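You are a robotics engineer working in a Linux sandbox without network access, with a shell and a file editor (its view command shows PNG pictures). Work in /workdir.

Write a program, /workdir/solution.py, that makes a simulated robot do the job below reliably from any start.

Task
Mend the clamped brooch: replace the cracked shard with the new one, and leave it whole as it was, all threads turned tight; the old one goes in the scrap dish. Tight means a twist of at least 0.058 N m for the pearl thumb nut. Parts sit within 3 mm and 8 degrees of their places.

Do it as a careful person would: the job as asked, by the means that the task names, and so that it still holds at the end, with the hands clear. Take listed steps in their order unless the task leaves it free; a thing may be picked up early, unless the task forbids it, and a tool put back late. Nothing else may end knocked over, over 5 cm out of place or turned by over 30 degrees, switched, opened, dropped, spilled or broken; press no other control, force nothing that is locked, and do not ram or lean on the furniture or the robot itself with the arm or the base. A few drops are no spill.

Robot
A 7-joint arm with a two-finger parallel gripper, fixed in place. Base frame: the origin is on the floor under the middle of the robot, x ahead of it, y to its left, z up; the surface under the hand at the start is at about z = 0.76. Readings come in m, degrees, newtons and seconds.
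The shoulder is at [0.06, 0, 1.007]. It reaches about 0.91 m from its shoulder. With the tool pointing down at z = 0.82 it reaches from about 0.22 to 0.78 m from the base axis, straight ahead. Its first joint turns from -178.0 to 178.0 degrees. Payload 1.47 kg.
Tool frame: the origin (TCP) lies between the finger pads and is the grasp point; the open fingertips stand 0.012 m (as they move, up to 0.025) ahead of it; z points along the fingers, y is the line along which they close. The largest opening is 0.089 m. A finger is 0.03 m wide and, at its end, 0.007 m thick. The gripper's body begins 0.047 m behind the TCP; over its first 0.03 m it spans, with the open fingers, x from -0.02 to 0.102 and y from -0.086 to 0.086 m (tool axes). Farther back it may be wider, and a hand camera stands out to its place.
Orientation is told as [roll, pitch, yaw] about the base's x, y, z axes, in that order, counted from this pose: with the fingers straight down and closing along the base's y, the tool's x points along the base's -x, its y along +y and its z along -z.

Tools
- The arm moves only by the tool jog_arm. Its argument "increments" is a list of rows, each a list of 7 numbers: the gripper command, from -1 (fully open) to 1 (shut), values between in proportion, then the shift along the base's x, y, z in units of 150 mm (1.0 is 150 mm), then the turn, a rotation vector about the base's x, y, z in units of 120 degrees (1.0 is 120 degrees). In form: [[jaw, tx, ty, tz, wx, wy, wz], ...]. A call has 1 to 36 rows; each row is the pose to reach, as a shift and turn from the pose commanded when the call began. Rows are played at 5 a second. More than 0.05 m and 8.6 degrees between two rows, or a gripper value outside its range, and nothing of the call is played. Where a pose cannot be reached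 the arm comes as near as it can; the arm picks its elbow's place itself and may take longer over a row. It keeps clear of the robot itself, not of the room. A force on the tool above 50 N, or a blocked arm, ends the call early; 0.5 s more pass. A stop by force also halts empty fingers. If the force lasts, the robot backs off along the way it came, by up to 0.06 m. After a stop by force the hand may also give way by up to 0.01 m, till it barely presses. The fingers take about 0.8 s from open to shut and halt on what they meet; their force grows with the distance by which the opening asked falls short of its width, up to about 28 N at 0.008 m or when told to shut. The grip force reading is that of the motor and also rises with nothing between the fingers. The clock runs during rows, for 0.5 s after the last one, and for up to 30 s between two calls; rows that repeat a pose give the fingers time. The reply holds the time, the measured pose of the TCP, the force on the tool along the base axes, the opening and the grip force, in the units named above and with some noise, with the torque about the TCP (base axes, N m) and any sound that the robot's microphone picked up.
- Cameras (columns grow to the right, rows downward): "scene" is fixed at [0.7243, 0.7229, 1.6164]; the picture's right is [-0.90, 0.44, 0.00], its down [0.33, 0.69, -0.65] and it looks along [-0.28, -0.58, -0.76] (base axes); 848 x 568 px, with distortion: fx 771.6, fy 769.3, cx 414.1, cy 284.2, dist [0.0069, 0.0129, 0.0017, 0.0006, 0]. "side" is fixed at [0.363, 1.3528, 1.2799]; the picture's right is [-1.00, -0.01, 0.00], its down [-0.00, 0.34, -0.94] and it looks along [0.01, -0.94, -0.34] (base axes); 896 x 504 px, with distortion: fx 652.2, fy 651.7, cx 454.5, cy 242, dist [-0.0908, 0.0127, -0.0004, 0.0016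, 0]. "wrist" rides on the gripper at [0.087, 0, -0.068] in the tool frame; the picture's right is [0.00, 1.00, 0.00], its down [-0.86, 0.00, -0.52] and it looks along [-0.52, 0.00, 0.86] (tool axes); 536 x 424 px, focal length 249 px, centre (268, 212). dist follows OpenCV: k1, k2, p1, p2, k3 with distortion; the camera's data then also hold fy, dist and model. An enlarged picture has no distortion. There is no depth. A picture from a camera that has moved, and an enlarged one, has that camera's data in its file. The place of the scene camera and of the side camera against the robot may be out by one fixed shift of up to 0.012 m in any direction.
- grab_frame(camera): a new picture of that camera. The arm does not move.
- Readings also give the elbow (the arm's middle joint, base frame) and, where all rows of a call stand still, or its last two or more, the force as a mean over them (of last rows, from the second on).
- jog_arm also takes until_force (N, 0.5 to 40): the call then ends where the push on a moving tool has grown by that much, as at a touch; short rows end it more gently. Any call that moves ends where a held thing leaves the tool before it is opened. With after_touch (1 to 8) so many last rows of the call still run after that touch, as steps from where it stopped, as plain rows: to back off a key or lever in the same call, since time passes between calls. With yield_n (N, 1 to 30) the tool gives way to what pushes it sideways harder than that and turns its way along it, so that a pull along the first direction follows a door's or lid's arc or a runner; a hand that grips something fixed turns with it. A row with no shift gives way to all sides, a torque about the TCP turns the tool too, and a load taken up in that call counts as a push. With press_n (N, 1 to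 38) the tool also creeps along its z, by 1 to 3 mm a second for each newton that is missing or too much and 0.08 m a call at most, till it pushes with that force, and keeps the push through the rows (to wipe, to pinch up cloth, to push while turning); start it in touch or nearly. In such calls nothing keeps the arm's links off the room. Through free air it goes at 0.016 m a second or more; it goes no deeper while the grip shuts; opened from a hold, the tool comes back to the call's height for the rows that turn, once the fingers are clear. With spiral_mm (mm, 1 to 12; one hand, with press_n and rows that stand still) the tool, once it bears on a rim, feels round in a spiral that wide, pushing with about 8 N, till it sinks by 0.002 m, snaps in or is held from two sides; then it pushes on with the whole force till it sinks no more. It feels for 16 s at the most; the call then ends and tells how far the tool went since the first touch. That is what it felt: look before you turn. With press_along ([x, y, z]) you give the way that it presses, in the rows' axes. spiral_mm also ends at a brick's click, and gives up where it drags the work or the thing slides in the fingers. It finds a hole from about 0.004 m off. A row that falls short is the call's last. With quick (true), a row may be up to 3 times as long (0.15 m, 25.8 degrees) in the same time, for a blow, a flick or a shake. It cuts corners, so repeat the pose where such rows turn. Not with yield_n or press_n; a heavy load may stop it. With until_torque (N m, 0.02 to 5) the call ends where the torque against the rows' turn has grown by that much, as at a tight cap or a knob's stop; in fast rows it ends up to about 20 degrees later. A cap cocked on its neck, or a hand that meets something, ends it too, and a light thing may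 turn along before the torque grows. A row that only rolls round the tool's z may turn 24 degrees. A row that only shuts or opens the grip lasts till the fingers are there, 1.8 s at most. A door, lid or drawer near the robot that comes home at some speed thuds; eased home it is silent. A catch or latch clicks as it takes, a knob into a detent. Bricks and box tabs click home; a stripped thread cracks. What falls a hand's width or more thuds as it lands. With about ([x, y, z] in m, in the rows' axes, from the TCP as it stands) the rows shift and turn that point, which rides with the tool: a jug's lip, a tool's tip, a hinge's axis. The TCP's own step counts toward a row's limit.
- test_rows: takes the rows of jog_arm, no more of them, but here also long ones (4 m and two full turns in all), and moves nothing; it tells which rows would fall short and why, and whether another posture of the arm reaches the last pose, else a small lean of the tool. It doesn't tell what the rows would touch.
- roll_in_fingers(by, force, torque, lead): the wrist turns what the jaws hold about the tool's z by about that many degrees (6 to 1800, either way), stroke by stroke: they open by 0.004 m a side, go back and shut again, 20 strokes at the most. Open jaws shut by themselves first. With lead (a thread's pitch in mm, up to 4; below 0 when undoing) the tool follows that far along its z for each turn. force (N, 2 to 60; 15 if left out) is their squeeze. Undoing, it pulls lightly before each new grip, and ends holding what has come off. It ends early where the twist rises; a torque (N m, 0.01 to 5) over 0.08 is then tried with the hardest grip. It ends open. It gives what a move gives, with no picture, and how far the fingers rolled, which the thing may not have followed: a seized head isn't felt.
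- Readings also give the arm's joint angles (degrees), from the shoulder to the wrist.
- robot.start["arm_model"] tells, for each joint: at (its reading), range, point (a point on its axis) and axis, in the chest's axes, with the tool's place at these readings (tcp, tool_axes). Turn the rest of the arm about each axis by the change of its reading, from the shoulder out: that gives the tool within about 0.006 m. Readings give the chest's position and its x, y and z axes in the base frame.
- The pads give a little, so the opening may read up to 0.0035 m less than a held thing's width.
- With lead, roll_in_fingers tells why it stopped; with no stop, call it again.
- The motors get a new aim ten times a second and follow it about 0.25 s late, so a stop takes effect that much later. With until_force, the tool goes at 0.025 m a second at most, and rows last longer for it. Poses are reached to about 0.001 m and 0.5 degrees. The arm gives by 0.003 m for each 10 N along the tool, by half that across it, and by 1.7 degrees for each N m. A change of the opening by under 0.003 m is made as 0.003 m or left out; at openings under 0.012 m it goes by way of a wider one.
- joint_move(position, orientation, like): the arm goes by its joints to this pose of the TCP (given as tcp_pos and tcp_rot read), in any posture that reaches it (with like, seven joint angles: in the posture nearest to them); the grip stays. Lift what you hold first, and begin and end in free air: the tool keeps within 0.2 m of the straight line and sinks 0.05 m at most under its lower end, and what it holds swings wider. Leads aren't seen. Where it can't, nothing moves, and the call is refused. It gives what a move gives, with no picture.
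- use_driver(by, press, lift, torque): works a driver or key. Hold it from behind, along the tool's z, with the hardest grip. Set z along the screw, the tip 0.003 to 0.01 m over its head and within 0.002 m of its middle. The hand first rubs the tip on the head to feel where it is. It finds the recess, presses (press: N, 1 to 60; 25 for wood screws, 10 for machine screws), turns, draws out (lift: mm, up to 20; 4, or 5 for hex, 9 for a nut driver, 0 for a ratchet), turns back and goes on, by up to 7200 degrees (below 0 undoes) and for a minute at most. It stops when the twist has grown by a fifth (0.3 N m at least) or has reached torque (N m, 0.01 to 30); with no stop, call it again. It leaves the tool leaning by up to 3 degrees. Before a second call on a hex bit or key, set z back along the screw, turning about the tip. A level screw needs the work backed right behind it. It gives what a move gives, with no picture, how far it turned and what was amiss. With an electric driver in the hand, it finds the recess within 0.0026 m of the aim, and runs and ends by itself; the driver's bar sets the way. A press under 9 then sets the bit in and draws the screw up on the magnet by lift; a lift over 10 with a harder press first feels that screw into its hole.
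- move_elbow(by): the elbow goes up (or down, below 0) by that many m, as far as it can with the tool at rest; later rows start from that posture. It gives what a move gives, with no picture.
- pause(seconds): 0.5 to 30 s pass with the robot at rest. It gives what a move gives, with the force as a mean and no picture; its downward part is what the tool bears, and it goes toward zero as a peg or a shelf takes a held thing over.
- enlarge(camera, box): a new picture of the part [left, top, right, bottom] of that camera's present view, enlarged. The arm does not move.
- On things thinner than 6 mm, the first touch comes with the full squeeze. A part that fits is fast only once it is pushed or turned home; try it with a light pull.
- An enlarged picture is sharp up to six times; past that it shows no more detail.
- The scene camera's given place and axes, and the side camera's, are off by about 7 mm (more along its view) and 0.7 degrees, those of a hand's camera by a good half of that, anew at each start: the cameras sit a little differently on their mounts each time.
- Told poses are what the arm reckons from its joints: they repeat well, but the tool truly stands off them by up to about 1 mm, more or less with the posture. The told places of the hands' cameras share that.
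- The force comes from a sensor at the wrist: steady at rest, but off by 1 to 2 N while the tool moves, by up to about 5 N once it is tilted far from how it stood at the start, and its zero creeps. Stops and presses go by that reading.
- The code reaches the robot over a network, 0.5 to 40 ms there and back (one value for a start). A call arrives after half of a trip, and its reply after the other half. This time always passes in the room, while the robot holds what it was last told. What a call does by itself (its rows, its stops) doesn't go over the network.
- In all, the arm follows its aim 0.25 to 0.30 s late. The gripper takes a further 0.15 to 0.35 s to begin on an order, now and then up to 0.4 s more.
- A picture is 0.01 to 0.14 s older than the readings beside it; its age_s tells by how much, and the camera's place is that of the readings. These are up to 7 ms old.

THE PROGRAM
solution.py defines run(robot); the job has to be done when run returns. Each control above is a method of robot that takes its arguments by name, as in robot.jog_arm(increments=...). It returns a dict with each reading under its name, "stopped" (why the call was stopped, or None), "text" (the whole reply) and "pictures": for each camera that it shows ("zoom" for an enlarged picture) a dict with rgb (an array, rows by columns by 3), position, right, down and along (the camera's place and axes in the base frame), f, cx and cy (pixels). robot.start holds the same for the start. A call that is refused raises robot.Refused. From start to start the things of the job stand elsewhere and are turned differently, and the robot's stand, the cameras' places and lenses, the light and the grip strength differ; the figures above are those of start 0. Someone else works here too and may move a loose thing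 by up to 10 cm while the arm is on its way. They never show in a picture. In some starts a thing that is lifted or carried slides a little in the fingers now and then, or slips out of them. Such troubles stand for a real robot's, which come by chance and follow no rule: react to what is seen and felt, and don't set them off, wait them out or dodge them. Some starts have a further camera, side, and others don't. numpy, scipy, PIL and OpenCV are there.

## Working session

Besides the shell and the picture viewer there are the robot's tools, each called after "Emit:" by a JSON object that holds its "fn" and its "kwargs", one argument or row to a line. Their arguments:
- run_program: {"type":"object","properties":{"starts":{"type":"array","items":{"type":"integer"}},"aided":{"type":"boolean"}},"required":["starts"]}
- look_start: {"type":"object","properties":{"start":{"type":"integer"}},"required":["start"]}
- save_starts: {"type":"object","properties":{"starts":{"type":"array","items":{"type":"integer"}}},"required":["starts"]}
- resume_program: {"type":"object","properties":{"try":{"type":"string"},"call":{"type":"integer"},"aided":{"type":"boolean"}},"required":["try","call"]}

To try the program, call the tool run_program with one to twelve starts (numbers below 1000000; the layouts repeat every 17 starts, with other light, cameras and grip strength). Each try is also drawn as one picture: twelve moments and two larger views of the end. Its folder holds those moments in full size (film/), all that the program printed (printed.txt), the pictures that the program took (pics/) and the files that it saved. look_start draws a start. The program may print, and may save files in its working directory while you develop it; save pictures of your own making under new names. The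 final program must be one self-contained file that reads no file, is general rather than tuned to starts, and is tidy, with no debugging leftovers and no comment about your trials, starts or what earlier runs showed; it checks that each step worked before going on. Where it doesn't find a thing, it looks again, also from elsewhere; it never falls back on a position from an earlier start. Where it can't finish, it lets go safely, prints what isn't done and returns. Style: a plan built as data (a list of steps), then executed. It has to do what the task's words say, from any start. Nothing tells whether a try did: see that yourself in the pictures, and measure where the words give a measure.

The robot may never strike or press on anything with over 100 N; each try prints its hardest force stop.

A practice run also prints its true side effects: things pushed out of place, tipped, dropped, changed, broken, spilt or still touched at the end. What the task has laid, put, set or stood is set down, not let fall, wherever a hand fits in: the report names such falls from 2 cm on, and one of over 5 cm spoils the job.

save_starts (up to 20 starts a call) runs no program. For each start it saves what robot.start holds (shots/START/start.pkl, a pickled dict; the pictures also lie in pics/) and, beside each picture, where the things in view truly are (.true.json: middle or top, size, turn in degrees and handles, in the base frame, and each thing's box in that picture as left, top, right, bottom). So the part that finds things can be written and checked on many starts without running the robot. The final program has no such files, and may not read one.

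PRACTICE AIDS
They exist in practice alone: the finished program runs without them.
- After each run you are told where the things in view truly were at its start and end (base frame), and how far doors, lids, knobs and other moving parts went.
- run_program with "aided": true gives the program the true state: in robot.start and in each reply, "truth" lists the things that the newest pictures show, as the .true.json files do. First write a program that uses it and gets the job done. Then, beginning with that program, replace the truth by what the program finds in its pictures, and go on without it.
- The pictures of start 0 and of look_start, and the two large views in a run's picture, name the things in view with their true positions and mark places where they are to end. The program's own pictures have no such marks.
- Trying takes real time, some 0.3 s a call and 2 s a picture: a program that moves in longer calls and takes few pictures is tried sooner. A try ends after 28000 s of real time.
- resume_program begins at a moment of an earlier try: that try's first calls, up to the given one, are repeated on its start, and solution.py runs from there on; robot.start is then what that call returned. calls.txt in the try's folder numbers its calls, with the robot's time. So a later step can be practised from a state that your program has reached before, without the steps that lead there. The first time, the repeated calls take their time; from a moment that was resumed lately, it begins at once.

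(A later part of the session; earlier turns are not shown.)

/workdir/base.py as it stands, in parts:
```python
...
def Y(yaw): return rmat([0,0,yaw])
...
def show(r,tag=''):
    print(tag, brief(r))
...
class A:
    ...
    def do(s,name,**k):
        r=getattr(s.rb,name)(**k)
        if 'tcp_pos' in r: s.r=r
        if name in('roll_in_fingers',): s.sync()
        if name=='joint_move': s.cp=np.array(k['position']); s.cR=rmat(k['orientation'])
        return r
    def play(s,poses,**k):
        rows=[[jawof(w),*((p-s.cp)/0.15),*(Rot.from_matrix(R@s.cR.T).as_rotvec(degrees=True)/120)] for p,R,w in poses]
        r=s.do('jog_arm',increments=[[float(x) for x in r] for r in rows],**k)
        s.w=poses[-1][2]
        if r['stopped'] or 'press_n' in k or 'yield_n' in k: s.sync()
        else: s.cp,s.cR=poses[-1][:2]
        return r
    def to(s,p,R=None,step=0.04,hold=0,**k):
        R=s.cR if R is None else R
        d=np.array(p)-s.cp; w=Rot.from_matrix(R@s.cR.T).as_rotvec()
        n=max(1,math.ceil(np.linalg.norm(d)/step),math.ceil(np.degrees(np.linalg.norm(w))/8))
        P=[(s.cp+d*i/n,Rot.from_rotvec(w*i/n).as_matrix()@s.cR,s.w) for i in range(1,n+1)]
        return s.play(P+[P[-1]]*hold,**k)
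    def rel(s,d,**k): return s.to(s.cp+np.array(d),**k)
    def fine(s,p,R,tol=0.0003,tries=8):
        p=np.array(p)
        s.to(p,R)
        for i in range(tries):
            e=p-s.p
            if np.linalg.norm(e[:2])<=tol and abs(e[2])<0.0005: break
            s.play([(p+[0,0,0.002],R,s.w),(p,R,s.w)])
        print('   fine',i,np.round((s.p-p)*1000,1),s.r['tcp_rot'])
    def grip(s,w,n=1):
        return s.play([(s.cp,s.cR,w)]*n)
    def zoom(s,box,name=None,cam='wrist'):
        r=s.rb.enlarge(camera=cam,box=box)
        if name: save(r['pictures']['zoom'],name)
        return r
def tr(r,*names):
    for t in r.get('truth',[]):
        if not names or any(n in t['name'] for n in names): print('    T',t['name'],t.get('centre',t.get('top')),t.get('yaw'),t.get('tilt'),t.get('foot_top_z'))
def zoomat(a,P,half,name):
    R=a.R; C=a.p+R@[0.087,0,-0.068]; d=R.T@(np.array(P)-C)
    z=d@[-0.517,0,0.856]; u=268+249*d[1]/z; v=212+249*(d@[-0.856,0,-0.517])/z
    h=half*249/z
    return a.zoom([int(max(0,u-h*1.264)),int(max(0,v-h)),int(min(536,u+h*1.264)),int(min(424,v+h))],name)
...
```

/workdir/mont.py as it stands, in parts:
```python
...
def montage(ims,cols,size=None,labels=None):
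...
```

```bash
cd /workdir && cat vis0.py && cat cal1.py && cat mont.py && ls runs && cat shots/0/*.true.json | head -150
```

```text
import numpy as np, cv2, pickle, json
from scipy.spatial.transform import Rotation as Rot
from scipy.optimize import least_squares, minimize
from mont import montage
def load(d,n): return pickle.load(open(f'runs/{d}/{n}.pkl','rb'))
def cam(p,e):
    A=np.array([p['right'],p['down'],p['along']]).T
    u,_,v=np.linalg.svd(A); A=u@v
    return p['position']+A@(np.array(e[:3])/1000), A@Rot.from_rotvec(np.array(e[3:6]),degrees=True).as_matrix()
def proj(p,e,P):
    C,A=cam(p,e); d=(P-C)@A
    return np.stack([p['cx']+p['f']*d[...,0]/d[...,2],p['cy']+p['f']*d[...,1]/d[...,2]],-1)-0.5
def frame(c,yaw):
    a=np.radians(yaw); U=np.array([-np.cos(a),-np.sin(a),0]); V=np.array([-U[1],U[0],0])
    return np.array([c[0],c[1],0.]),U,V
def grid(c,yaw,z,ur,vr,res):
    o,U,V=frame(c,yaw)
    u=np.arange(ur[0],ur[1],res); v=np.arange(vr[1],vr[0],-res)
    return o+[0,0,z]+u[None,:,None]*U+v[:,None,None]*V
def rect(p,e,G,img=None):
    q=proj(p,e,G).astype(np.float32)
    return cv2.remap(p['rgb'] if img is None else img,q[...,0],q[...,1],cv2.INTER_CUBIC if img is None else cv2.INTER_LINEAR)
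TR={0:((.45,.363),-90),1:((.5,.513),-90),4:((.4,.463),-90),7:((.45,.513),-90),8:((.45,.413),-90),11:((.6459,-.0617),-135)}
def calib(s):
    c,yaw=TR[s]
    P=[load(f'013_start{s}',n) for n in ('c0','c1','c2','c3')]
    G=grid(c,yaw,0.76,(-0.16,0.12),(-0.13,0.13),0.0005)
    def prep(p):
        hsv=cv2.cvtColor(cv2.GaussianBlur(p['rgb'],(0,0),1.5),cv2.COLOR_RGB2HSV)
        m=((hsv[...,0]>14)&(hsv[...,0]<28)&(hsv[...,1]>90)&(hsv[...,2]>60)).astype(np.uint8)
        m=cv2.morphologyEx(m,cv2.MORPH_OPEN,np.ones((31,31)))
        m=cv2.erode(m,np.ones((15,15)),borderValue=0)
        return np.log(p['rgb'].astype(np.float32).sum(2)+10),m.astype(np.float32)
    Q=[prep(p) for p in P]
    def cost(e,s1,s2):
        I=[]
        for p,(g,m) in zip(P,Q):
            M=rect(p,e,G,m); g=rect(p,e,G,g)
            b=lambda s:cv2.GaussianBlur(g*M,(0,0),s)/(cv2.GaussianBlur(M,(0,0),s)+1e-3)
            I.append((np.tanh((b(s1)-b(s2))/0.03),M*M))
        t=0
        for i in range(4):
            for j in range(i):
                w=I[i][1]*I[j][1]
                t+=(w*I[i][0]*I[j][0]).sum()/np.sqrt((w*I[i][0]**2).sum()*(w*I[j][0]**2).sum())
        return -t/6
    e=np.zeros(6)
    for s1,s2,st in((4,12,2),(1.5,6,0.5)):
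        r=minimize(cost,e,args=(s1,s2),method='Nelder-Mead',options=dict(initial_simplex=e+np.vstack([np.zeros(6),np.diag([1,1,1,.2,.2,.2])*st]),xatol=0.01,fatol=1e-4,maxfev=500))
        e=r.x; print(s,np.round(e,2),r.fun,r.nfev)
    return e
if __name__=='__main__':
    E={s:calib(s) for s in TR}
    pickle.dump(E,open('E0.pkl','wb'))
def gridded(p,e,c,yaw,z,ur,vr,res,step=10):
    G=grid(c,yaw,z,np.array(ur)/1000,np.array(vr)/1000,res/1000)
    im=rect(p,e,G)[...,::-1].copy(); o=im.copy()
    for u in range(int(np.ceil(ur[0]/step))*step,ur[1],step):
        x=int(round((u-ur[0])/res)); cv2.line(o,(x,0),(x,9999),(255,0,255),1); cv2.putText(im,str(u),(x+2,12),0,0.45,(255,255,255),1)
    for v in range(int(np.ceil(vr[0]/step))*step,vr[1],step):
        y=int(round((vr[1]-v)/res)); cv2.line(o,(0,y),(9999,y),(255,0,255),1); cv2.putText(im,str(v),(0,y-2),0,0.45,(255,255,255),1)
    return cv2.addWeighted(im,.7,o,.3,0)
from vis0 import *
import time
def matches(P,c,yaw,e,res=0.0004,S=20):
    T=[]
    for z,ur,vr in ((0.76,(-0.17,0.13),(-0.15,0.15)),(0.797,(-0.06,0.06),(-0.04,0.04))):
        G=grid(c,yaw,z,ur,vr,res)
        I=[];M=[]
        for p in P:
            g=np.log(cv2.GaussianBlur(p['rgb'].astype(np.float32).sum(2),(0,0),0.8)+20)
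            m=rect(p,e,G,np.ones_like(g))>0.99
            g=rect(p,e,G,g); I.append(np.tanh((g-cv2.GaussianBlur(g,(0,0),8))/0.15)); M.append(m)
        H=14
        ok=cv2.erode(M[2].astype(np.uint8),np.ones((2*(H+S)+3,)*2),borderValue=0)
        pts=cv2.goodFeaturesToTrack(cv2.GaussianBlur(I[2],(0,0),1.2),250 if z<0.77 else 40,0.0005,12,mask=ok,blockSize=21)
        for x,y in pts[:,0].astype(int):
            t=I[2][y-H:y+H+1,x-H:x+H+1]; obs={2:proj(P[2],e,G[y,x])}
            for k in range(len(P)):
                if k==2: continue
                r=cv2.matchTemplate(I[k][y-H-S:y+H+S+1,x-H-S:x+H+S+1],t,cv2.TM_CCOEFF_NORMED)
                j,i=np.unravel_index(r.argmax(),r.shape)
                if r[j,i]<0.75 or min(i,j)==0 or max(i,j)==2*S: continue
                if not M[k][y+j-S-H:y+j-S+H+1,x+i-S-H:x+i-S+H+1].all(): continue
                dx=(r[j,i+1]-r[j,i-1])/(2*(2*r[j,i]-r[j,i+1]-r[j,i-1])); dy=(r[j+1,i]-r[j-1,i])/(2*(2*r[j,i]-r[j+1,i]-r[j-1,i]))
                Q=G[y,x]+(i-S+dx)*(G[0,1]-G[0,0])+(j-S+dy)*(G[1,0]-G[0,0])
                obs[k]=proj(P[k],e,Q)
            if len(obs)>=3: T.append((z,obs))
    return T
def ba(P,T,e0,v=1):
    n=len(T); K=len(P)
    q=np.zeros((n,K,2)); w=np.zeros((n,K))
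    for i,(z,o) in enumerate(T):
        for k in o: q[i,k]=o[k]; w[i,k]=1
    z0=np.array([t[0] for t in T])
    def tri(e):
        A=np.zeros((n,3,3)); b=np.zeros((n,3))
        for k,p in enumerate(P):
            C,R=cam(p,e); d=np.c_[(q[:,k,0]+.5-p['cx'])/p['f'],(q[:,k,1]+.5-p['cy'])/p['f'],np.ones(n)]@R.T; d/=np.linalg.norm(d,axis=1)[:,None]
            N=(np.eye(3)-d[:,:,None]*d[:,None,:])*w[:,k,None,None]; A+=N; b+=N@C
        return np.linalg.solve(A,b[...,None])[...,0]
    def res(e):
        X=tri(e)
        return np.r_[np.concatenate([((proj(p,e,X)-q[:,k])*w[:,k,None]).ravel() for k,p in enumerate(P)]),(X[:,2]-z0)*1000*(z0<0.77),(e[5]*.856-e[4]*.517)*np.ones(30)*.3]
    r=least_squares(res,e0,loss='cauchy',f_scale=2.0); r=least_squares(res,r.x,loss='cauchy',f_scale=0.4)
    X=tri(r.x); d=(X[:,2]-z0)*1000
    f=r.fun[:-n-30]; f=f[f!=0]
    if v: print('  e',np.round(r.x,2),n,'med px',np.median(abs(f)).round(2),'dz table',np.percentile(d[z0<.77],[25,50,75]).round(2),'shard',np.percentile(d[z0>.77],[25,50,75]).round(2))
    return r.x

import re
from base import rmat
def views(s,tcp):
    P=[load(f'013_start{s}',n) for n in ('c0','c1','c2','c3','c4')]
    L=[l for l in open(f'runs/013_start{s}/printed.txt') if l.startswith('[0.')]
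    for i,p in enumerate(P):
        v=[float(x) for x in re.findall(r'-?[\d.]+',L[min(i,3)])]
        A=np.array([p['right'],p['down'],p['along']]).T
        R=A@np.array([[0,1,0],[-.856,0,-.517],[-.517,0,.856]])
        if tcp: p['position']=v[:3]+R@[.0868,0,-.068]
    return P
if __name__=='__main__':
  E={}
  for s in TR:
   for tcp in (0,1):
    c,yaw=TR[s]
    P=views(s,tcp)[:4]
    e=ba(P,matches(P,c,yaw,np.zeros(6)),np.zeros(6),0)
    print(s,tcp,end='')
    e=ba(P,matches(P,c,yaw,e,S=8),e); E[s]=e
  pickle.dump(E,open('E0.pkl','wb'))
  ims=[]
  for s in TR:
    c,yaw=TR[s]; P=views(s,1)
    G=grid(c,yaw,0.797,(-0.12,0.08),(-0.03,0.03),0.0002)
    im=rect(P[3],E[s],G)[...,::-1].copy(); cv2.drawMarker(im,(600,150),(0,0,255),0,300,1); ims.append(im)
  cv2.imwrite('v/a.png',montage(ims,2))
import cv2,numpy as np,pickle
def montage(ims,cols,size=None,labels=None):
    out=[]
    for i,im in enumerate(ims):
        if size: im=cv2.resize(im,size,interpolation=cv2.INTER_AREA if im.shape[1]>size[0] else cv2.INTER_CUBIC)
        im=im.copy()
        if labels: cv2.putText(im,str(labels[i]),(4,18),0,0.6,(0,255,255),2)
        out.append(im)
    while len(out)%cols: out.append(np.zeros_like(out[0]))
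    return np.vstack([np.hstack(out[i:i+cols]) for i in range(0,len(out),cols)])
002_start0
003_start0
004_start0
005_start0
006_start0
007_start0
008_start0
009_start0
010_start0
011_start0
012_start0
013_start0
013_start1
013_start11
013_start4
013_start7
013_start8
014_start0
015_start0cat: 'shots/0/*.true.json': No such file or directory
```

```bash
cd /workdir && ls shots/0 shots/0/pics && cat shots/0/pics/*wrist*.true.json | head -c 5000; cat runs/011_start0/printed.txt | head -40
```

```text
shots/0:
pics
start.pkl

shots/0/pics:
000_scene.json
000_scene.png
000_scene.true.json
000_side.json
000_side.png
000_side.true.json
000_wrist.json
000_wrist.png
000_wrist.true.json
{"time_s": 0.0, "things": [{"name": "new shard", "centre": [0.352, 0.211, 0.774], "size": [0.078, 0.044, 0.007], "yaw": -79.0, "tilt": 0, "foot_top_z": [0.771, 0.778], "box": [352, 80, 406, 116]}, {"name": "jewelled spoon", "centre": [0.45, 0.335, 0.798], "size": [0.171, 0.032, 0.012], "yaw": -90.0, "tilt": 0, "foot_top_z": [0.792, 0.804], "box": [394, 155, 499, 174]}, {"name": "leaf spray", "centre": [0.45, 0.363, 0.806], "size": [0.057, 0.031, 0.013], "yaw": -90.0, "tilt": 0, "foot_top_z": [0.8, 0.812], "box": [446, 155, 479, 173]}, {"name": "pearl thumb nut", "centre": [0.45, 0.383, 0.811], "size": [0.015, 0.015, 0.016], "yaw": -90.0, "tilt": 0, "foot_top_z": [0.803, 0.819], "box": [472, 160, 487, 172]}, {"name": "pearl thumb nut", "centre": [0.45, 0.343, 0.811], "size": [0.015, 0.015, 0.016], "yaw": -90.0, "tilt": 0, "foot_top_z": [0.803, 0.819], "box": [448, 161, 462, 172]}, {"name": "cracked shard", "centre": [0.45, 0.363, 0.793], "size": [0.078, 0.044, 0.007], "yaw": -90.0, "tilt": 0, "foot_top_z": [0.79, 0.797], "box": [435, 149, 488, 176]}, {"name": "scrap dish", "top": [0.341, 0.446, 0.764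], "size": [0.1, 0.066], "yaw": -87.0}, {"name": "wood blank", "centre": [0.55, 0.1, 0.763], "size": [0.08, 0.056, 0.006], "yaw": -87.0, "tilt": 0, "foot_top_z": [0.76, 0.766], "box": [277, 193, 319, 220]}, {"name": "shard rest", "centre": [0.352, 0.211, 0.765], "size": [0.072, 0.03, 0.011], "yaw": -83.0, "tilt": 0, "foot_top_z": [0.76, 0.771], "box": [351, 89, 393, 110]}, {"name": "wood blank", "centre": [0.55, 0.21, 0.763], "size": [0.08, 0.056, 0.006], "yaw": -94.0, "tilt": 0, "foot_top_z": [0.76, 0.766], "box": [332, 193, 376, 220]}, {"name": "sponge", "centre": [0.65, 0.12, 0.776], "corners": [[0.687, 0.081, 0.763], [0.672, 0.169, 0.763], [0.613, 0.159, 0.763], [0.628, 0.071, 0.777]], "top_z": 0.792, "box": [281, 232, 329, 269]}]}set time: 238.2 | pos: [0.5202, 0.3303, 0.7888] | rot: [-0.2, 0.1, -90.0] | force: [-0.3, 0.3, 0.5] | tq: [-0.07, -0.05, -0.01] | width: 0.0147 | ff: 27.4 | stopped in row 9: touch
    T pearl thumb nut [0.52, 0.322, 0.768] -49.0 0 [0.76, 0.776]
    T pearl thumb nut [0.45, 0.343, 0.811] -90.0 0 [0.803, 0.819]
   fine 3 [0.1 0.2 0. ] [-0.1, 0.0, -129.8]
 time: 251.5 | pos: [0.4446, 0.3367, 0.8314] | rot: [0.0, 0.1, -130.0] | force: [-0.1, 0.4, 0.0] | tq: [-0.05, -0.02, 0.0] | width: 0.0208 | ff: 0.0
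    T pearl thumb nut [0.52, 0.322, 0.768] -49.0 0 [0.76, 0.776]
    T pearl thumb nut [0.45, 0.343, 0.811] -12.0 0 [0.803, 0.819]
 time: 269.5 | pos: [0.4447, 0.3372, 0.8323] | rot: [-0.1, 0.1, -130.0] | force: [-0.2, 0.0, -0.1] | tq: [0.0, -0.03, 0.0] | width: 0.0208 | ff: 0.0
    T pearl thumb nut [0.52, 0.322, 0.768] -49.0 0 [0.76, 0.776]
    T pearl thumb nut [0.45, 0.343, 0.812] 26.0 0 [0.804, 0.82]
 time: 288.0 | pos: [0.4451, 0.3369, 0.834] | rot: [-0.2, 0.2, -130.1] | force: [-0.4, 0.3, -0.2] | tq: [-0.05, -0.06, 0.0] | width: 0.0208 | ff: 0.0
    T pearl thumb nut [0.52, 0.322, 0.768] -49.0 0 [0.76, 0.776]
    T pearl thumb nut [0.45, 0.343, 0.812] 66.0 0 [0.804, 0.82]
 time: 306.1 | pos: [0.4452, 0.3364, 0.8345] | rot: [-0.2, 0.2, -130.0] | force: [-0.4, 0.3, -0.1] | tq: [-0.04, -0.06, 0.0] | width: 0.0208 | ff: 0.1
    T pearl thumb nut [0.52, 0.322, 0.768] -49.0 0 [0.76, 0.776]
    T pearl thumb nut [0.45, 0.343, 0.813] 104.0 0 [0.805, 0.821]
 time: 324.4 | pos: [0.4447, 0.3375, 0.8358] | rot: [-0.3, 0.0, -129.9] | force: [-0.1, 0.1, 0.1] | tq: [-0.01, -0.02, -0.01] | width: 0.0208 | ff: 0.1
    T pearl thumb nut [0.52, 0.322, 0.768] -49.0 0 [0.76, 0.776]
    T pearl thumb nut [0.45, 0.343, 0.814] 143.0 0 [0.806, 0.822]
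 time: 342.4 | pos: [0.4452, 0.3372, 0.8369] | rot: [-0.2, 0.0, -130.0] | force: [-0.2, 0.1, 0.1] | tq: [0.0, -0.03, -0.01] | width: 0.0208 | ff: 0.1
    T pearl thumb nut [0.52, 0.322, 0.768] -49.0 0 [0.76, 0.776]
    T pearl thumb nut [0.45, 0.343, 0.815] 179.0 0 [0.807, 0.823]
26 pull [0.82, 1.47, -4.79] 0.0013 345.8 None
27 pull [-0.08, -0.03, -0.02] 0.0033 352.5 None
set time: 361.2 | pos: [0.5198, 0.2902, 0.7901] | rot: [0.1, -0.1, -89.9] | force: [-0.2, 0.2, -0.1] | tq: [-0.03, -0.03, -0.01] | width: 0.0147 | ff: 28.0 | stopped in row 9: touch
    T leaf spray [0.45, 0.363, 0.806] -90.0 0 [0.8, 0.813]
    T pearl thumb nut [0.52, 0.322, 0.768] -49.0 0 [0.76, 0.776]
    T pearl thumb nut [0.52, 0.298, 0.768] -60.0 0 [0.76, 0.776]
```

View /workdir/start0/pics/000_wrist.png

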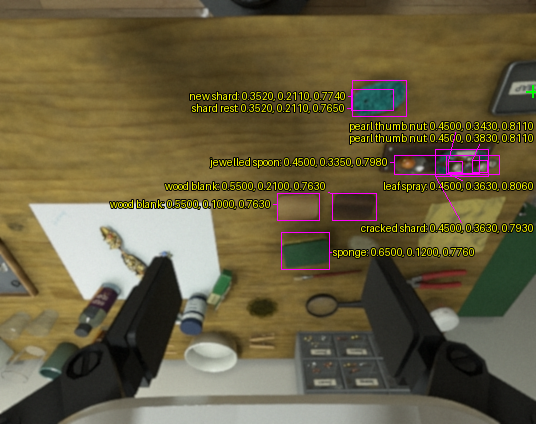

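View /workdir/runs/013_start0/o0.png

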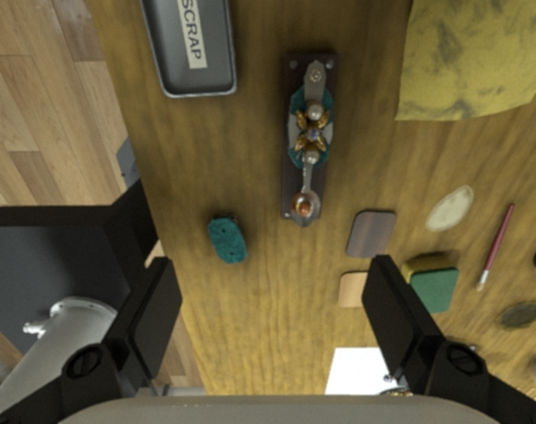

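```bash
cd /workdir && cat > ex1.py <<'EOF'
def stroke(a,c,z,sgn,off,a0,a1,w=0.021,opened=True,**k):
    # c nut axis xy, off: TCP offset along tool x; turn from rel yaw a0 to a1
    def P(ang):
        R=Y(-90+ang); return np.array([c[0],c[1],z])+R[:,0]*off,R
    return P
def run(robot):
    a=A(robot,0.025)
    U=np.array([0,1.,0])
    for nut,stud,off in (((0.52,0.322),(0.45,0.383),0.008),):
        def P(c,z,ang):
            R=Y(-90+ang); return np.array([c[0],c[1],z])+R[:,0]*off,R
        a.to(*P(nut,0.85,0)); a.grip(0.023)
        a.to(*P(nut,0.80,0))
        a.fine(*P(nut,0.7885,0))
        show(a.grip(0),'grip')
        a.rel([0,0,0.07])
        tr(zoomat(a,a.p+[0,-off,-0.02],0.025,'p0'),'nut')
        a.to(*P(stud,0.85,40))
        a.fine(*P(stud,0.842,40))
        show(a.rel([0,0,-0.012],step=0.0005,until_force=3),'touch')
        tr(zoomat(a,[*stud,0.81],0.025,'p1'),'nut')
        z=a.p[2]
        a.fine
        def turn(z,a0,a1,**k):
            p,R=P(stud,z,a0)
            n=4
            return a.play([(*P(stud,z,a0+(a1-a0)*i/n),0) for i in range(1,n+1)],quick=True,**k)
        for i in range(30):
            if i: 
                a.play([(*P(stud,z,40),0)])
            r=turn(z-0.0002,40,-40,until_torque=0.05) if i>=20 else turn(z-0.0002,40,-40)
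            print(i,r['time'],r['tcp_pos'],r['tcp_rot'],r['force'],r['wrist_torque'],r['stopped'])
            if i in (0,1,2,4,8,16,20,24) or r['stopped']:
                tr(zoomat(a,[*stud,0.81],0.025,None),'nut')
            if r['stopped']: break
            z-=0.000155
            a.play([(*P(stud,z,-40),0.021)])
            a.play([(*P(stud,z,-40+20*j),0.021) for j in range(1,5)],quick=True)
        a.grip(0.021)
        a.rel([0,0,0.03])
        tr(zoomat(a,[*stud,0.81],0.025,'p2'),'nut')
EOF
cat base.py ex1.py > solution.py
```

```text
(no output)
```

Emit:
{"fn": "resume_program", "kwargs": {
  "try": "011_start0",
  "call": 165,
  "aided": true
}}

```text
start 0: the program ran to its end; ended at 525 s after 130 calls; force stops 0; side effects: none; picture: runs/016_start0/film.png
truly, at the start (base frame, m): new shard middle [0.352, 0.211, 0.774], turned -79.0 degrees; jewelled spoon middle [0.45, 0.335, 0.798], turned -90.0 degrees; leaf spray middle [0.45, 0.363, 0.806], turned -90.0 degrees; pearl thumb nut middle [0.45, 0.383, 0.811], turned -90.0 degrees; pearl thumb nut middle [0.45, 0.343, 0.811], turned -90.0 degrees; cracked shard middle [0.45, 0.363, 0.793], turned -90.0 degrees; scrap dish top [0.341, 0.446, 0.764], turned -87.0 degrees; wood blank middle [0.55, 0.1, 0.763], turned -87.0 degrees; shard rest middle [0.352, 0.211, 0.765], turned -83.0 degrees; wood blank middle [0.55, 0.21, 0.763], turned -94.0 degrees; sponge middle [0.65, 0.12, 0.776]
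truly, at the end (base frame, m): new shard middle [0.352, 0.211, 0.774], turned -79.0 degrees; jewelled spoon middle [0.45, 0.335, 0.798], turned -90.0 degrees; leaf spray middle [0.45, 0.363, 0.806], turned -90.0 degrees; pearl thumb nut middle [0.45, 0.383, 0.811], turned -8.0 degrees; pearl thumb nut middle [0.52, 0.298, 0.768], turned -60.0 degrees; cracked shard middle [0.45, 0.363, 0.793], turned -90.0 degrees; scrap dish top [0.341, 0.446, 0.764], turned -87.0 degrees; scrap dish middle [0.341, 0.446, 0.768], turned -87.0 degrees; polishing cloth middle [0.61, 0.44, 0.761], its own corners [[0.532, 0.503, 0.761], [0.546, 0.365, 0.761], [0.684, 0.381, 0.761], [0.668, 0.518, 0.761]], 96% lying open; wood blank middle [0.55, 0.21, 0.763], turned -94.0 degrees; shard rest middle [0.352, 0.211, 0.765], turned -83.0 degrees; pliers middle [0.748, 0.418, 0.768], turned -85.0 degrees; wood blank middle [0.55, 0.1, 0.763], turned -87.0 degrees; sponge middle [0.65, 0.12, 0.776]; glue brush middle [0.735, 0.18, 0.765], turned -82.0 degrees; dial middle [0.85, 0.47, 0.808], turned to 0.0 degrees (shut 0.0, open 355.0)
truly, parts that move: dial turns from 0 (shut) to 355 (open) degrees: 0 at the start, 0 to 0 on the way, 0 at the end
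4551, 0.3892, 0.8337] [-0.3, -0.1, -129.8] [-2.0, -0.1, 0.1] [-0.03, -0.05, -0.02] None
10 436.3 [0.4552, 0.389, 0.8335] [-0.2, -0.2, -129.7] [-0.9, -1.6, 0.3] [-0.05, -0.09, -0.01] None
11 441.8 [0.4548, 0.3891, 0.8334] [-0.2, -0.1, -129.6] [-0.1, -1.3, 0.2] [-0.06, -0.03, 0.0] None
12 447.1 [0.455, 0.3888, 0.833] [-0.2, -0.3, -129.8] [-0.3, -0.4, 0.0] [-0.15, -0.03, -0.02] None
13 452.2 [0.455, 0.3888, 0.8327] [-0.3, -0.3, -129.6] [-2.1, -1.1, 0.2] [-0.03, -0.08, -0.02] None
14 457.9 [0.4549, 0.3888, 0.8325] [-0.1, -0.2, -129.7] [-2.4, -2.2, 0.3] [-0.08, -0.06, -0.01] None
15 463.0 [0.4549, 0.3888, 0.8324] [-0.2, -0.2, -129.8] [-0.4, -0.8, -0.2] [-0.06, -0.12, 0.0] None
16 468.3 [0.4549, 0.389, 0.8323] [0.0, 0.0, -129.6] [-0.5, -1.9, -0.2] [-0.04, -0.01, -0.01] None
    T pearl thumb nut [0.45, 0.383, 0.812] 71.0 0 [0.804, 0.82]
    T pearl thumb nut [0.52, 0.298, 0.768] -60.0 0 [0.76, 0.776]
17 473.5 [0.4556, 0.3894, 0.8322] [-0.3, 0.0, -129.9] [-1.2, -0.4, -0.4] [0.03, 0.05, -0.03] None
18 478.8 [0.455, 0.3888, 0.8318] [-0.2, -0.1, -129.9] [-2.0, -0.8, -0.2] [0.02, -0.04, -0.02] None
19 484.0 [0.4553, 0.3892, 0.832] [-0.3, 0.0, -129.9] [-0.7, -0.5, 0.4] [-0.06, 0.0, -0.03] None
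20 489.7 [0.4553, 0.3891, 0.8319] [0.0, -0.1, -130.0] [-0.5, -1.4, -0.2] [-0.06, 0.0, -0.02] None
    T pearl thumb nut [0.45, 0.383, 0.812] 111.0 0 [0.804, 0.82]
    T pearl thumb nut [0.52, 0.298, 0.768] -60.0 0 [0.76, 0.776]
21 494.8 [0.4551, 0.3893, 0.8316] [-0.1, -0.1, -129.8] [-1.0, -0.4, -0.1] [-0.02, 0.05, -0.02] None
22 500.2 [0.455, 0.389, 0.8311] [-0.1, -0.2, -129.7] [-0.4, -0.3, -0.3] [-0.11, -0.03, 0.0] None
23 505.7 [0.4553, 0.3891, 0.8309] [-0.2, -0.2, -129.8] [-1.8, 0.1, 0.0] [-0.06, -0.06, -0.03] None
24 511.4 [0.4555, 0.3892, 0.8306] [-0.3, -0.1, -129.9] [-2.2, 0.5, 0.1] [-0.08, 0.01, -0.03] None
    T pearl thumb nut [0.45, 0.383, 0.811] 152.0 0 [0.803, 0.819]
    T pearl thumb nut [0.52, 0.298, 0.768] -60.0 0 [0.76, 0.776]
25 516.9 [0.455, 0.389, 0.8305] [0.0, 0.1, -129.8] [-0.9, -1.1, 0.2] [0.01, -0.01, -0.01] None
26 522.6 [0.455, 0.3886, 0.8303] [-0.4, 0.1, -128.6] [-0.7, -0.4, 0.3] [-0.06, -0.11, -0.05] stopped in row 4: the torque grew by the amount asked; the commanded pose is now the measured one
    T pearl thumb nut [0.45, 0.383, 0.811] -8.0 0 [0.803, 0.819]
    T pearl thumb nut [0.52, 0.298, 0.768] -60.0 0 [0.76, 0.776]
    T pearl thumb nut [0.45, 0.383, 0.811] -8.0 0 [0.803, 0.819]
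    T pearl thumb nut [0.52, 0.298, 0.768] -60.0 0 [0.76, 0.776]
```

```bash
cd /workdir && head -24 runs/016_start0/printed.txt; python3 -c "
from mont import *
cv2.imwrite('v/a.png',montage([cv2.imread(f'runs/016_start0/p{i}.png') for i in range(3)],3))"
```

```text
   fine 2 [-0.1 -0.1  0. ] [-0.2, 0.4, -90.0]
grip time: 373.1 | pos: [0.5199, 0.3299, 0.7885] | rot: [-0.2, 0.4, -90.0] | force: [-0.3, -0.1, -0.1] | mean force: [-0.26, -0.14, -0.12] | tq: [0.02, -0.05, 0.0] | width: 0.0147 | ff: 28.0
    T pearl thumb nut [0.52, 0.322, 0.838] -49.0 0 [0.83, 0.846]
    T pearl thumb nut [0.52, 0.298, 0.768] -60.0 0 [0.76, 0.776]
   fine 0 [ 0.1  0.2 -0.4] [-0.2, 0.1, -50.3]
touch time: 380.2 | pos: [0.4448, 0.389, 0.8355] | rot: [-0.1, 0.2, -50.4] | force: [0.0, -0.4, 0.4] | tq: [0.05, -0.01, -0.02] | width: 0.0147 | ff: 28.6 | stopped in row 15: touch
    T pearl thumb nut [0.45, 0.383, 0.815] -9.0 0 [0.807, 0.823]
    T pearl thumb nut [0.52, 0.298, 0.768] -60.0 0 [0.76, 0.776]
0 381.6 [0.455, 0.389, 0.8356] [-0.1, 0.2, -129.7] [-0.7, 0.3, 0.2] [-0.06, -0.02, -0.02] None
    T pearl thumb nut [0.45, 0.383, 0.815] -88.0 0 [0.807, 0.823]
    T pearl thumb nut [0.52, 0.298, 0.768] -60.0 0 [0.76, 0.776]
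1 387.1 [0.4555, 0.3894, 0.8353] [-0.2, -0.2, -129.7] [-1.2, -0.2, 0.1] [0.0, -0.06, -0.02] None
    T pearl thumb nut [0.45, 0.383, 0.815] -169.0 0 [0.807, 0.823]
    T pearl thumb nut [0.52, 0.298, 0.768] -60.0 0 [0.76, 0.776]
2 392.7 [0.4548, 0.3886, 0.835] [-0.1, -0.3, -129.7] [-1.5, -2.7, 0.8] [-0.03, 0.05, 0.01] None
    T pearl thumb nut [0.45, 0.383, 0.814] 111.0 0 [0.806, 0.822]
    T pearl thumb nut [0.52, 0.298, 0.768] -60.0 0 [0.76, 0.776]
3 398.2 [0.4551, 0.389, 0.8349] [-0.1, -0.1, -129.6] [-1.7, -1.9, 0.2] [-0.03, -0.02, 0.0] None
4 403.8 [0.4548, 0.3889, 0.8348] [-0.1, 0.1, -129.8] [-0.7, -0.7, -0.1] [0.02, -0.03, -0.02] None
    T pearl thumb nut [0.45, 0.383, 0.814] -49.0 0 [0.806, 0.822]
    T pearl thumb nut [0.52, 0.298, 0.768] -60.0 0 [0.76, 0.776]
5 409.5 [0.4553, 0.3891, 0.8342] [-0.1, -0.1, -129.7] [0.0, -0.4, 0.0] [0.03, 0.01, 0.0] None
6 414.9 [0.455, 0.3889, 0.8339] [0.1, -0.1, -129.7] [-0.4, -1.3, 0.2] [-0.03, 0.01, -0.01] None
7 420.0 [0.4554, 0.3893, 0.8337] [-0.2, -0.1, -129.6] [-1.0, -0.4, -0.2] [0.01, 0.01, -0.01] None
```

View /workdir/v/a.png

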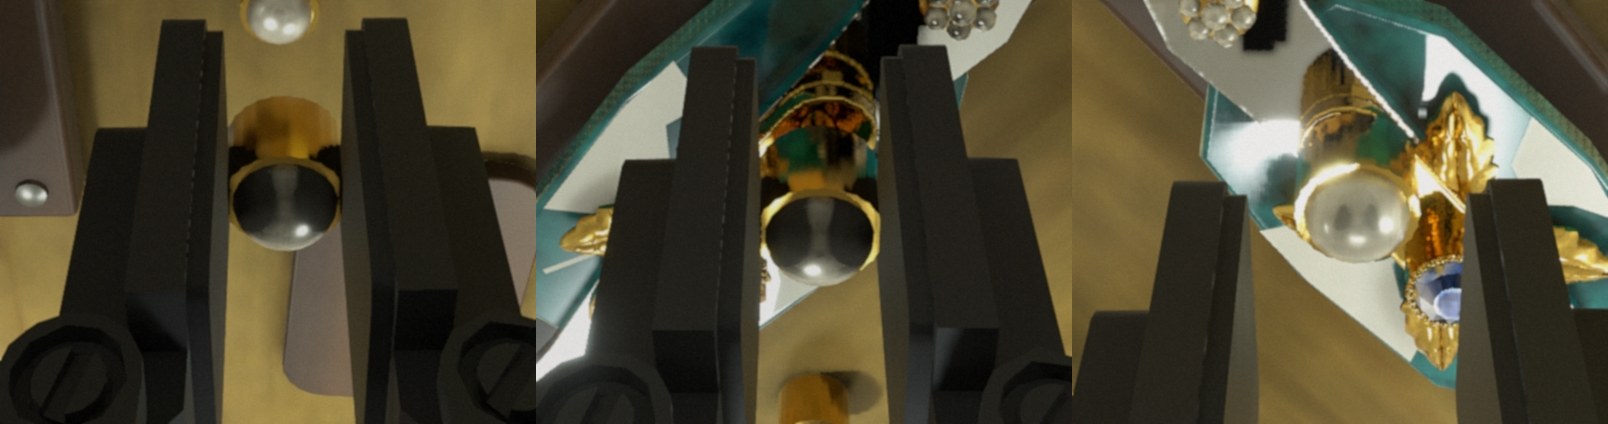

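```bash
cd /workdir && tail -8 runs/016_start0/calls.txt
cat > ex1.py <<'EOF'
def run(robot):
    a=A(robot,0.021)
    stud=(0.45,0.383)
    def P(c,z,ang,off=0.003):
        R=Y(-90+ang); return np.array([c[0],c[1],z])+R[:,0]*off,R
    z=0.8305
    a.to(*P(stud,0.85,10))
    for i in range(8):
        a.fine(*P(stud,z,10))
        r=a.do('roll_in_fingers',by=20,torque=0.07,lead=0.7)
        show(r,'roll')
        tr(zoomat(a,[*stud,0.81],0.025,None),'nut')
        a.w=0.023
        if 'twist' in r['text']: break
    for k in range(14):
        a.fine(*P(stud,z,14))
        a.grip(0)
        L=[]
        for j in range(0,8):
            a.to(*P(stud,z,14-4*j),hold=1)
            T=[]
            for m in range(3):
                r=a.do('pause',seconds=0.5); F=np.array(r['force']); T.append(r['wrist_torque'][2]+np.cross(a.p-[*stud,0],F)[2])
                if 'sound' in r['text'] or 'crack' in r['text']: print(r['text'])
            L.append(round(float(np.mean(T)),3))
        print(k,L)
        a.grip(0.023)
        tr(zoomat(a,[*stud,0.81],0.025,None),'nut')
        if k>=5: break
EOF
cat base.py ex1.py > solution.py
```

```text
288 518.4 s jog_arm
289 519.8 s jog_arm
290 520.9 s jog_arm
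291 522.6 s jog_arm
292 522.6 s enlarge
293 524.2 s jog_arm
294 525.0 s jog_arm
295 525.0 s enlarge
```

Emit:
{"fn": "resume_program", "kwargs": {
  "try": "016_start0",
  "call": 295,
  "aided": true
}}

```text
start 0: the program ran to its end; ended at 791 s after 254 calls; force stops 0; side effects: none; picture: runs/017_start0/film.png
truly, at the start (base frame, m): new shard middle [0.352, 0.211, 0.774], turned -79.0 degrees; jewelled spoon middle [0.45, 0.335, 0.798], turned -90.0 degrees; leaf spray middle [0.45, 0.363, 0.806], turned -90.0 degrees; pearl thumb nut middle [0.45, 0.383, 0.811], turned -90.0 degrees; pearl thumb nut middle [0.45, 0.343, 0.811], turned -90.0 degrees; cracked shard middle [0.45, 0.363, 0.793], turned -90.0 degrees; scrap dish top [0.341, 0.446, 0.764], turned -87.0 degrees; wood blank middle [0.55, 0.1, 0.763], turned -87.0 degrees; shard rest middle [0.352, 0.211, 0.765], turned -83.0 degrees; wood blank middle [0.55, 0.21, 0.763], turned -94.0 degrees; sponge middle [0.65, 0.12, 0.776]
truly, at the end (base frame, m): new shard middle [0.352, 0.211, 0.774], turned -79.0 degrees; jewelled spoon middle [0.45, 0.335, 0.798], turned -90.0 degrees; leaf spray middle [0.45, 0.363, 0.806], turned -91.0 degrees; pearl thumb nut middle [0.45, 0.383, 0.811], turned -42.0 degrees; pearl thumb nut middle [0.52, 0.298, 0.768], turned -60.0 degrees; cracked shard middle [0.45, 0.363, 0.793], turned -90.0 degrees; scrap dish top [0.341, 0.446, 0.764], turned -87.0 degrees; scrap dish middle [0.341, 0.446, 0.768], turned -87.0 degrees; polishing cloth middle [0.61, 0.44, 0.761], its own corners [[0.532, 0.503, 0.761], [0.546, 0.365, 0.761], [0.684, 0.381, 0.761], [0.668, 0.518, 0.761]], 96% lying open; shard rest middle [0.352, 0.211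, 0.765], turned -83.0 degrees; wood blank middle [0.55, 0.21, 0.763], turned -94.0 degrees; pliers middle [0.748, 0.418, 0.768], turned -85.0 degrees; wood blank middle [0.55, 0.1, 0.763], turned -87.0 degrees; sponge middle [0.65, 0.12, 0.776]; glue brush middle [0.735, 0.18, 0.765], turned -82.0 degrees; dial middle [0.85, 0.47, 0.808], turned to 0.0 degrees (shut 0.0, open 355.0)
truly, parts that move: dial turns from 0 (shut) to 355 (open) degrees: 0 at the start, 0 to 0 on the way, 0 at the end
   fine 6 [-0.1  0.2  0.1] [-0.3, 0.1, -79.9]
roll time: 545.5 | pos: [0.4497, 0.3862, 0.8306] | rot: [-0.1, 0.1, -87.3] | force: [-0.2, 0.1, 0.1] | mean force: [-0.22, 0.18, 0.11] | tq: [-0.01, -0.03, -0.01] | width: 0.0229 | ff: 0.1 | fingers rolled: 2.0 | strokes: 2 | stopped: the twist at the wrist rose to the torque asked for
    T pearl thumb nut [0.45, 0.383, 0.811] -14.0 0 [0.803, 0.819]
    T pearl thumb nut [0.52, 0.298, 0.768] -60.0 0 [0.76, 0.776]
   fine 2 [ 0.2 -0.1 -0.1] [-0.1, 0.1, -75.9]
0 [0.004, -0.0, -0.001, -0.013, -0.022, -0.005, 0.009, -0.001]
    T pearl thumb nut [0.45, 0.383, 0.811] -27.0 0 [0.803, 0.819]
    T pearl thumb nut [0.52, 0.298, 0.768] -60.0 0 [0.76, 0.776]
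   fine 2 [ 0.1 -0.2  0.1] [0.1, -0.1, -75.8]
1 [0.012, 0.031, 0.022, 0.045, 0.011, 0.037, 0.012, -0.014]
    T pearl thumb nut [0.45, 0.383, 0.811] -38.0 0 [0.803, 0.819]
    T pearl thumb nut [0.52, 0.298, 0.768] -60.0 0 [0.76, 0.776]
   fine 7 [0.1 0.3 0. ] [-0.1, 0.1, -76.0]
2 [-0.02, -0.03, 0.026, 0.032, 0.034, 0.023, 0.009, -0.007]
    T pearl thumb nut [0.45, 0.383, 0.811] -39.0 0 [0.803, 0.819]
    T pearl thumb nut [0.52, 0.298, 0.768] -60.0 0 [0.76, 0.776]
   fine 7 [-0.6 -0.3 -0.2] [0.1, 0.0, -75.8]
3 [-0.019, -0.012, 0.015, 0.042, 0.048, 0.049, 0.009, 0.005]
    T pearl thumb nut [0.45, 0.383, 0.811] -40.0 0 [0.803, 0.819]
    T pearl thumb nut [0.52, 0.298, 0.768] -60.0 0 [0.76, 0.776]
   fine 7 [-0.6 -0.  -0.1] [0.0, 0.1, -76.0]
4 [-0.016, -0.03, -0.016, 0.022, 0.028, 0.036, 0.023, -0.011]
    T pearl thumb nut [0.45, 0.383, 0.811] -41.0 0 [0.803, 0.819]
    T pearl thumb nut [0.52, 0.298, 0.768] -60.0 0 [0.76, 0.776]
   fine 0 [-0.1  0.1 -0.1] [0.2, -0.1, -75.7]
5 [-0.018, -0.017, -0.012, 0.016, 0.036, 0.03, 0.034, 0.0]
    T pearl thumb nut [0.45, 0.383, 0.811] -42.0 0 [0.803, 0.819]
    T pearl thumb nut [0.52, 0.298, 0.768] -60.0 0 [0.76, 0.776]
```

```bash
cd /workdir && cat > ex1.py <<'EOF'
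def nutyaw(a,stud):
    r=a.zoom([260,180,276,196])
    return [(t['yaw'],t['foot_top_z'][0]) for t in r['truth'] if 'nut' in t['name'] and abs(t['centre'][1]-stud[1])<0.005]
def run(robot):
    a=A(robot,0.021)
    stud=(0.45,0.383)
    def P(c,z,ang,off=0.008):
        R=Y(-90+ang); return np.array([c[0],c[1],z])+R[:,0]*off,R
    z=0.8305
    def meas(n=4):
        F=[];T=[]
        for m in range(n):
            r=a.do('pause',seconds=0.5); F.append(r['force']); T.append(r['wrist_torque'])
            if 'sound' in r['text'] or 'crack' in r['text']: print(r['text'])
        F=np.mean(F,0); Tm=np.mean(T,0)
        return f"F{np.round(F,1)} Tz{[t[2] for t in T]} Tn {(Tm+np.cross(a.p-[*stud,0],F))[2]:.3f} w{a.r['width']} yaw{a.r['tcp_rot'][2]}"
    a.to(*P(stud,0.85,40))
    for k in range(2):
        a.fine(*P(stud,z,40))
        print('open',meas())
        a.grip(0)
        for ang in range(40,-41,-8):
            a.to(*P(stud,z,ang),hold=1)
            tr_=zoomat(a,[*stud,0.81],0.025,f'q{k}_{ang}' if ang in(40,-40) else None)
            print(ang,meas(),[(t['yaw'],t['foot_top_z'][0]) for t in tr_['truth'] if 'nut' in t['name'] and abs(t['centre'][1]-stud[1])<0.005])
        a.grip(0.021)
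        print('open',meas())
        tr(zoomat(a,[*stud,0.81],0.025,None),'nut')
        a.play([(*P(stud,z,-40+20*j),0.021) for j in range(1,5)],quick=True)
EOF
cat base.py ex1.py > solution.py
```

```text
(no output)
```

Emit:
{"fn": "resume_program", "kwargs": {
  "try": "016_start0",
  "call": 295,
  "aided": true
}}

```text
start 0: the program ran to its end; ended at 678 s after 168 calls; force stops 0; side effects: none; picture: runs/018_start0/film.png
truly, at the start (base frame, m): new shard middle [0.352, 0.211, 0.774], turned -79.0 degrees; jewelled spoon middle [0.45, 0.335, 0.798], turned -90.0 degrees; leaf spray middle [0.45, 0.363, 0.806], turned -90.0 degrees; pearl thumb nut middle [0.45, 0.383, 0.811], turned -90.0 degrees; pearl thumb nut middle [0.45, 0.343, 0.811], turned -90.0 degrees; cracked shard middle [0.45, 0.363, 0.793], turned -90.0 degrees; scrap dish top [0.341, 0.446, 0.764], turned -87.0 degrees; wood blank middle [0.55, 0.1, 0.763], turned -87.0 degrees; shard rest middle [0.352, 0.211, 0.765], turned -83.0 degrees; wood blank middle [0.55, 0.21, 0.763], turned -94.0 degrees; sponge middle [0.65, 0.12, 0.776]
truly, at the end (base frame, m): new shard middle [0.352, 0.211, 0.774], turned -79.0 degrees; jewelled spoon middle [0.45, 0.335, 0.798], turned -90.0 degrees; leaf spray middle [0.45, 0.363, 0.806], turned -91.0 degrees; pearl thumb nut middle [0.45, 0.383, 0.811], turned -41.0 degrees; pearl thumb nut middle [0.52, 0.298, 0.768], turned -60.0 degrees; cracked shard middle [0.45, 0.363, 0.793], turned -90.0 degrees; scrap dish top [0.341, 0.446, 0.764], turned -87.0 degrees; scrap dish middle [0.341, 0.446, 0.768], turned -87.0 degrees; polishing cloth middle [0.61, 0.44, 0.761], its own corners [[0.532, 0.503, 0.761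], [0.546, 0.365, 0.761], [0.684, 0.381, 0.761], [0.668, 0.518, 0.761]], 96% lying open; shard rest middle [0.352, 0.211, 0.765], turned -83.0 degrees; wood blank middle [0.55, 0.21, 0.763], turned -94.0 degrees; pliers middle [0.748, 0.418, 0.768], turned -85.0 degrees; wood blank middle [0.55, 0.1, 0.763], turned -87.0 degrees; sponge middle [0.65, 0.12, 0.776]; glue brush middle [0.735, 0.18, 0.765], turned -82.0 degrees; dial middle [0.85, 0.47, 0.808], turned to 0.0 degrees (shut 0.0, open 355.0)
truly, parts that move: dial turns from 0 (shut) to 355 (open) degrees: 0 at the start, 0 to 0 on the way, 0 at the end
1.  -2.1  0.4] Tz[-0.03, -0.03, -0.03, -0.03] Tn -0.015 w0.0145 yaw-57.8 [(-14.0, 0.803)]
24 F[-1.8 -2.3  0.7] Tz[0.0, -0.01, -0.01, -0.01] Tn 0.013 w0.0145 yaw-65.9 [(-21.0, 0.803)]
16 F[-2.1 -2.   1. ] Tz[0.0, -0.01, 0.0, 0.0] Tn 0.018 w0.0145 yaw-73.7 [(-27.0, 0.803)]
8 F[-2.4  1.8  0.5] Tz[0.0, 0.0, 0.04, 0.01] Tn 0.030 w0.0147 yaw-82.0 [(-33.0, 0.803)]
0 F[-2.7 -1.2  0.6] Tz[0.0, 0.01, 0.0, 0.0] Tn 0.023 w0.0147 yaw-90.1 [(-36.0, 0.803)]
-8 F[-1.7  2.1  0.3] Tz[-0.01, -0.02, -0.01, -0.01] Tn 0.004 w0.0147 yaw-97.8 [(-36.0, 0.803)]
-16 F[-2.6 -1.6  0.8] Tz[-0.04, -0.06, -0.04, -0.05] Tn -0.033 w0.0147 yaw-106.0 [(-36.0, 0.803)]
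-24 F[-2.9 -0.8  0.4] Tz[0.01, 0.05, 0.01, 0.0] Tn 0.038 w0.0147 yaw-113.8 [(-36.0, 0.803)]
-32 F[-1.2  1.3  0.6] Tz[0.01, 0.03, -0.02, 0.02] Tn 0.024 w0.0147 yaw-121.7 [(-39.0, 0.803)]
-40 F[-0.5  0.8  0.1] Tz[-0.03, -0.01, -0.01, 0.01] Tn -0.003 w0.0147 yaw-129.9 [(-39.0, 0.803)]
open F[-0.4  0.7  0.1] Tz[-0.01, -0.01, -0.01, -0.01] Tn -0.003 w0.0212 yaw-129.9
    T pearl thumb nut [0.45, 0.383, 0.811] -39.0 0 [0.803, 0.819]
    T pearl thumb nut [0.52, 0.298, 0.768] -60.0 0 [0.76, 0.776]
   fine 3 [ 0.2 -0.   0.2] [0.0, -0.2, -49.9]
open F[-0.4  0.4  0. ] Tz[-0.01, -0.01, -0.01, -0.01] Tn -0.010 w0.0212 yaw-49.9
40 F[-1.9 -0.9  0.4] Tz[-0.05, -0.05, -0.06, -0.04] Tn -0.034 w0.0147 yaw-50.0 [(-39.0, 0.803)]
32 F[-1.3 -1.4  0.1] Tz[0.0, 0.0, 0.04, 0.01] Tn 0.028 w0.0147 yaw-57.9 [(-39.0, 0.803)]
24 F[-3.1  1.4  0.4] Tz[0.01, 0.03, 0.02, 0.01] Tn 0.035 w0.0147 yaw-65.8 [(-39.0, 0.803)]
16 F[-2.5 -1.6  0.5] Tz[-0.02, -0.03, -0.03, -0.03] Tn -0.006 w0.0147 yaw-74.0 [(-40.0, 0.803)]
8 F[-0.6  0.8  0.3] Tz[-0.02, -0.03, -0.02, -0.02] Tn -0.018 w0.0147 yaw-82.1 [(-40.0, 0.803)]
0 F[-2.4 -0.6  0.2] Tz[0.05, 0.0, -0.01, 0.0] Tn 0.031 w0.0147 yaw-89.9 [(-40.0, 0.803)]
-8 F[-0.8  0.3  0. ] Tz[0.0, 0.0, 0.0, 0.0] Tn 0.007 w0.0147 yaw-97.7 [(-40.0, 0.803)]
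-16 F[-0.7  2.9 -0.1] Tz[-0.03, -0.01, -0.02, -0.03] Tn -0.010 w0.0147 yaw-106.1 [(-40.0, 0.803)]
-24 F[-0.9  0.4  0.2] Tz[-0.04, 0.0, -0.02, -0.03] Tn -0.014 w0.0145 yaw-114.0 [(-40.0, 0.803)]
-32 F[-0.2  0.7  0. ] Tz[0.03, 0.02, 0.03, 0.04] Tn 0.035 w0.0147 yaw-121.7 [(-41.0, 0.803)]
-40 F[-0.8  0.8  0.3] Tz[-0.01, 0.03, 0.0, -0.01] Tn 0.011 w0.0147 yaw-130.0 [(-41.0, 0.803)]
open F[-0.7  0.7  0.2] Tz[-0.01, -0.01, -0.01, -0.01] Tn -0.002 w0.0212 yaw-130.0
    T pearl thumb nut [0.45, 0.383, 0.811] -41.0 0 [0.803, 0.819]
    T pearl thumb nut [0.52, 0.298, 0.768] -60.0 0 [0.76, 0.776]
```

```bash
cd /workdir && cat > ex1.py <<'EOF'
def run(robot):
    a=A(robot,0.021)
    stud=(0.45,0.383)
    def P(c,z,ang,off=0.008):
        R=Y(-90+ang); return np.array([c[0],c[1],z])+R[:,0]*off,R
    z=0.8305
    def ny():
        return [t['yaw'] for t in zoomat(a,[*stud,0.81],0.025,None)['truth'] if 'nut' in t['name'] and abs(t['centre'][1]-stud[1])<0.005]
    a.to(*P(stud,0.85,40))
    for tq in (0.04,0.05,0.06,0.07,0.08,0.1,0.12,0.15,0.2,0.3):
        a.fine(*P(stud,z,40))
        a.grip(0,2)
        t0=a.r['wrist_torque'][2]
        r=a.play([(*P(stud,z,40-5*j),0) for j in range(1,17)],until_torque=tq)
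        print(tq,t0,r['tcp_rot'][2],r['force'],r['wrist_torque'],(r['stopped'] or '')[:20],'sound' in r['text'],ny())
        a.grip(0.021)
        a.to(*P(stud,z,a.r['tcp_rot'][2]+90))
        a0=a.r['tcp_rot'][2]+90
        a.play([(*P(stud,z,a0+(40-a0)*j/4),0.021) for j in range(1,5)],quick=True)
    a.fine(*P(stud,z,0))
    a.grip(0,2)
    for k in range(1,6):
        a.to(*P(stud,z+0.001*k,0)); print('pull',a.p[2]-z,a.r['force'])
EOF
cat base.py ex1.py > solution.py
```

```text
(no output)
```

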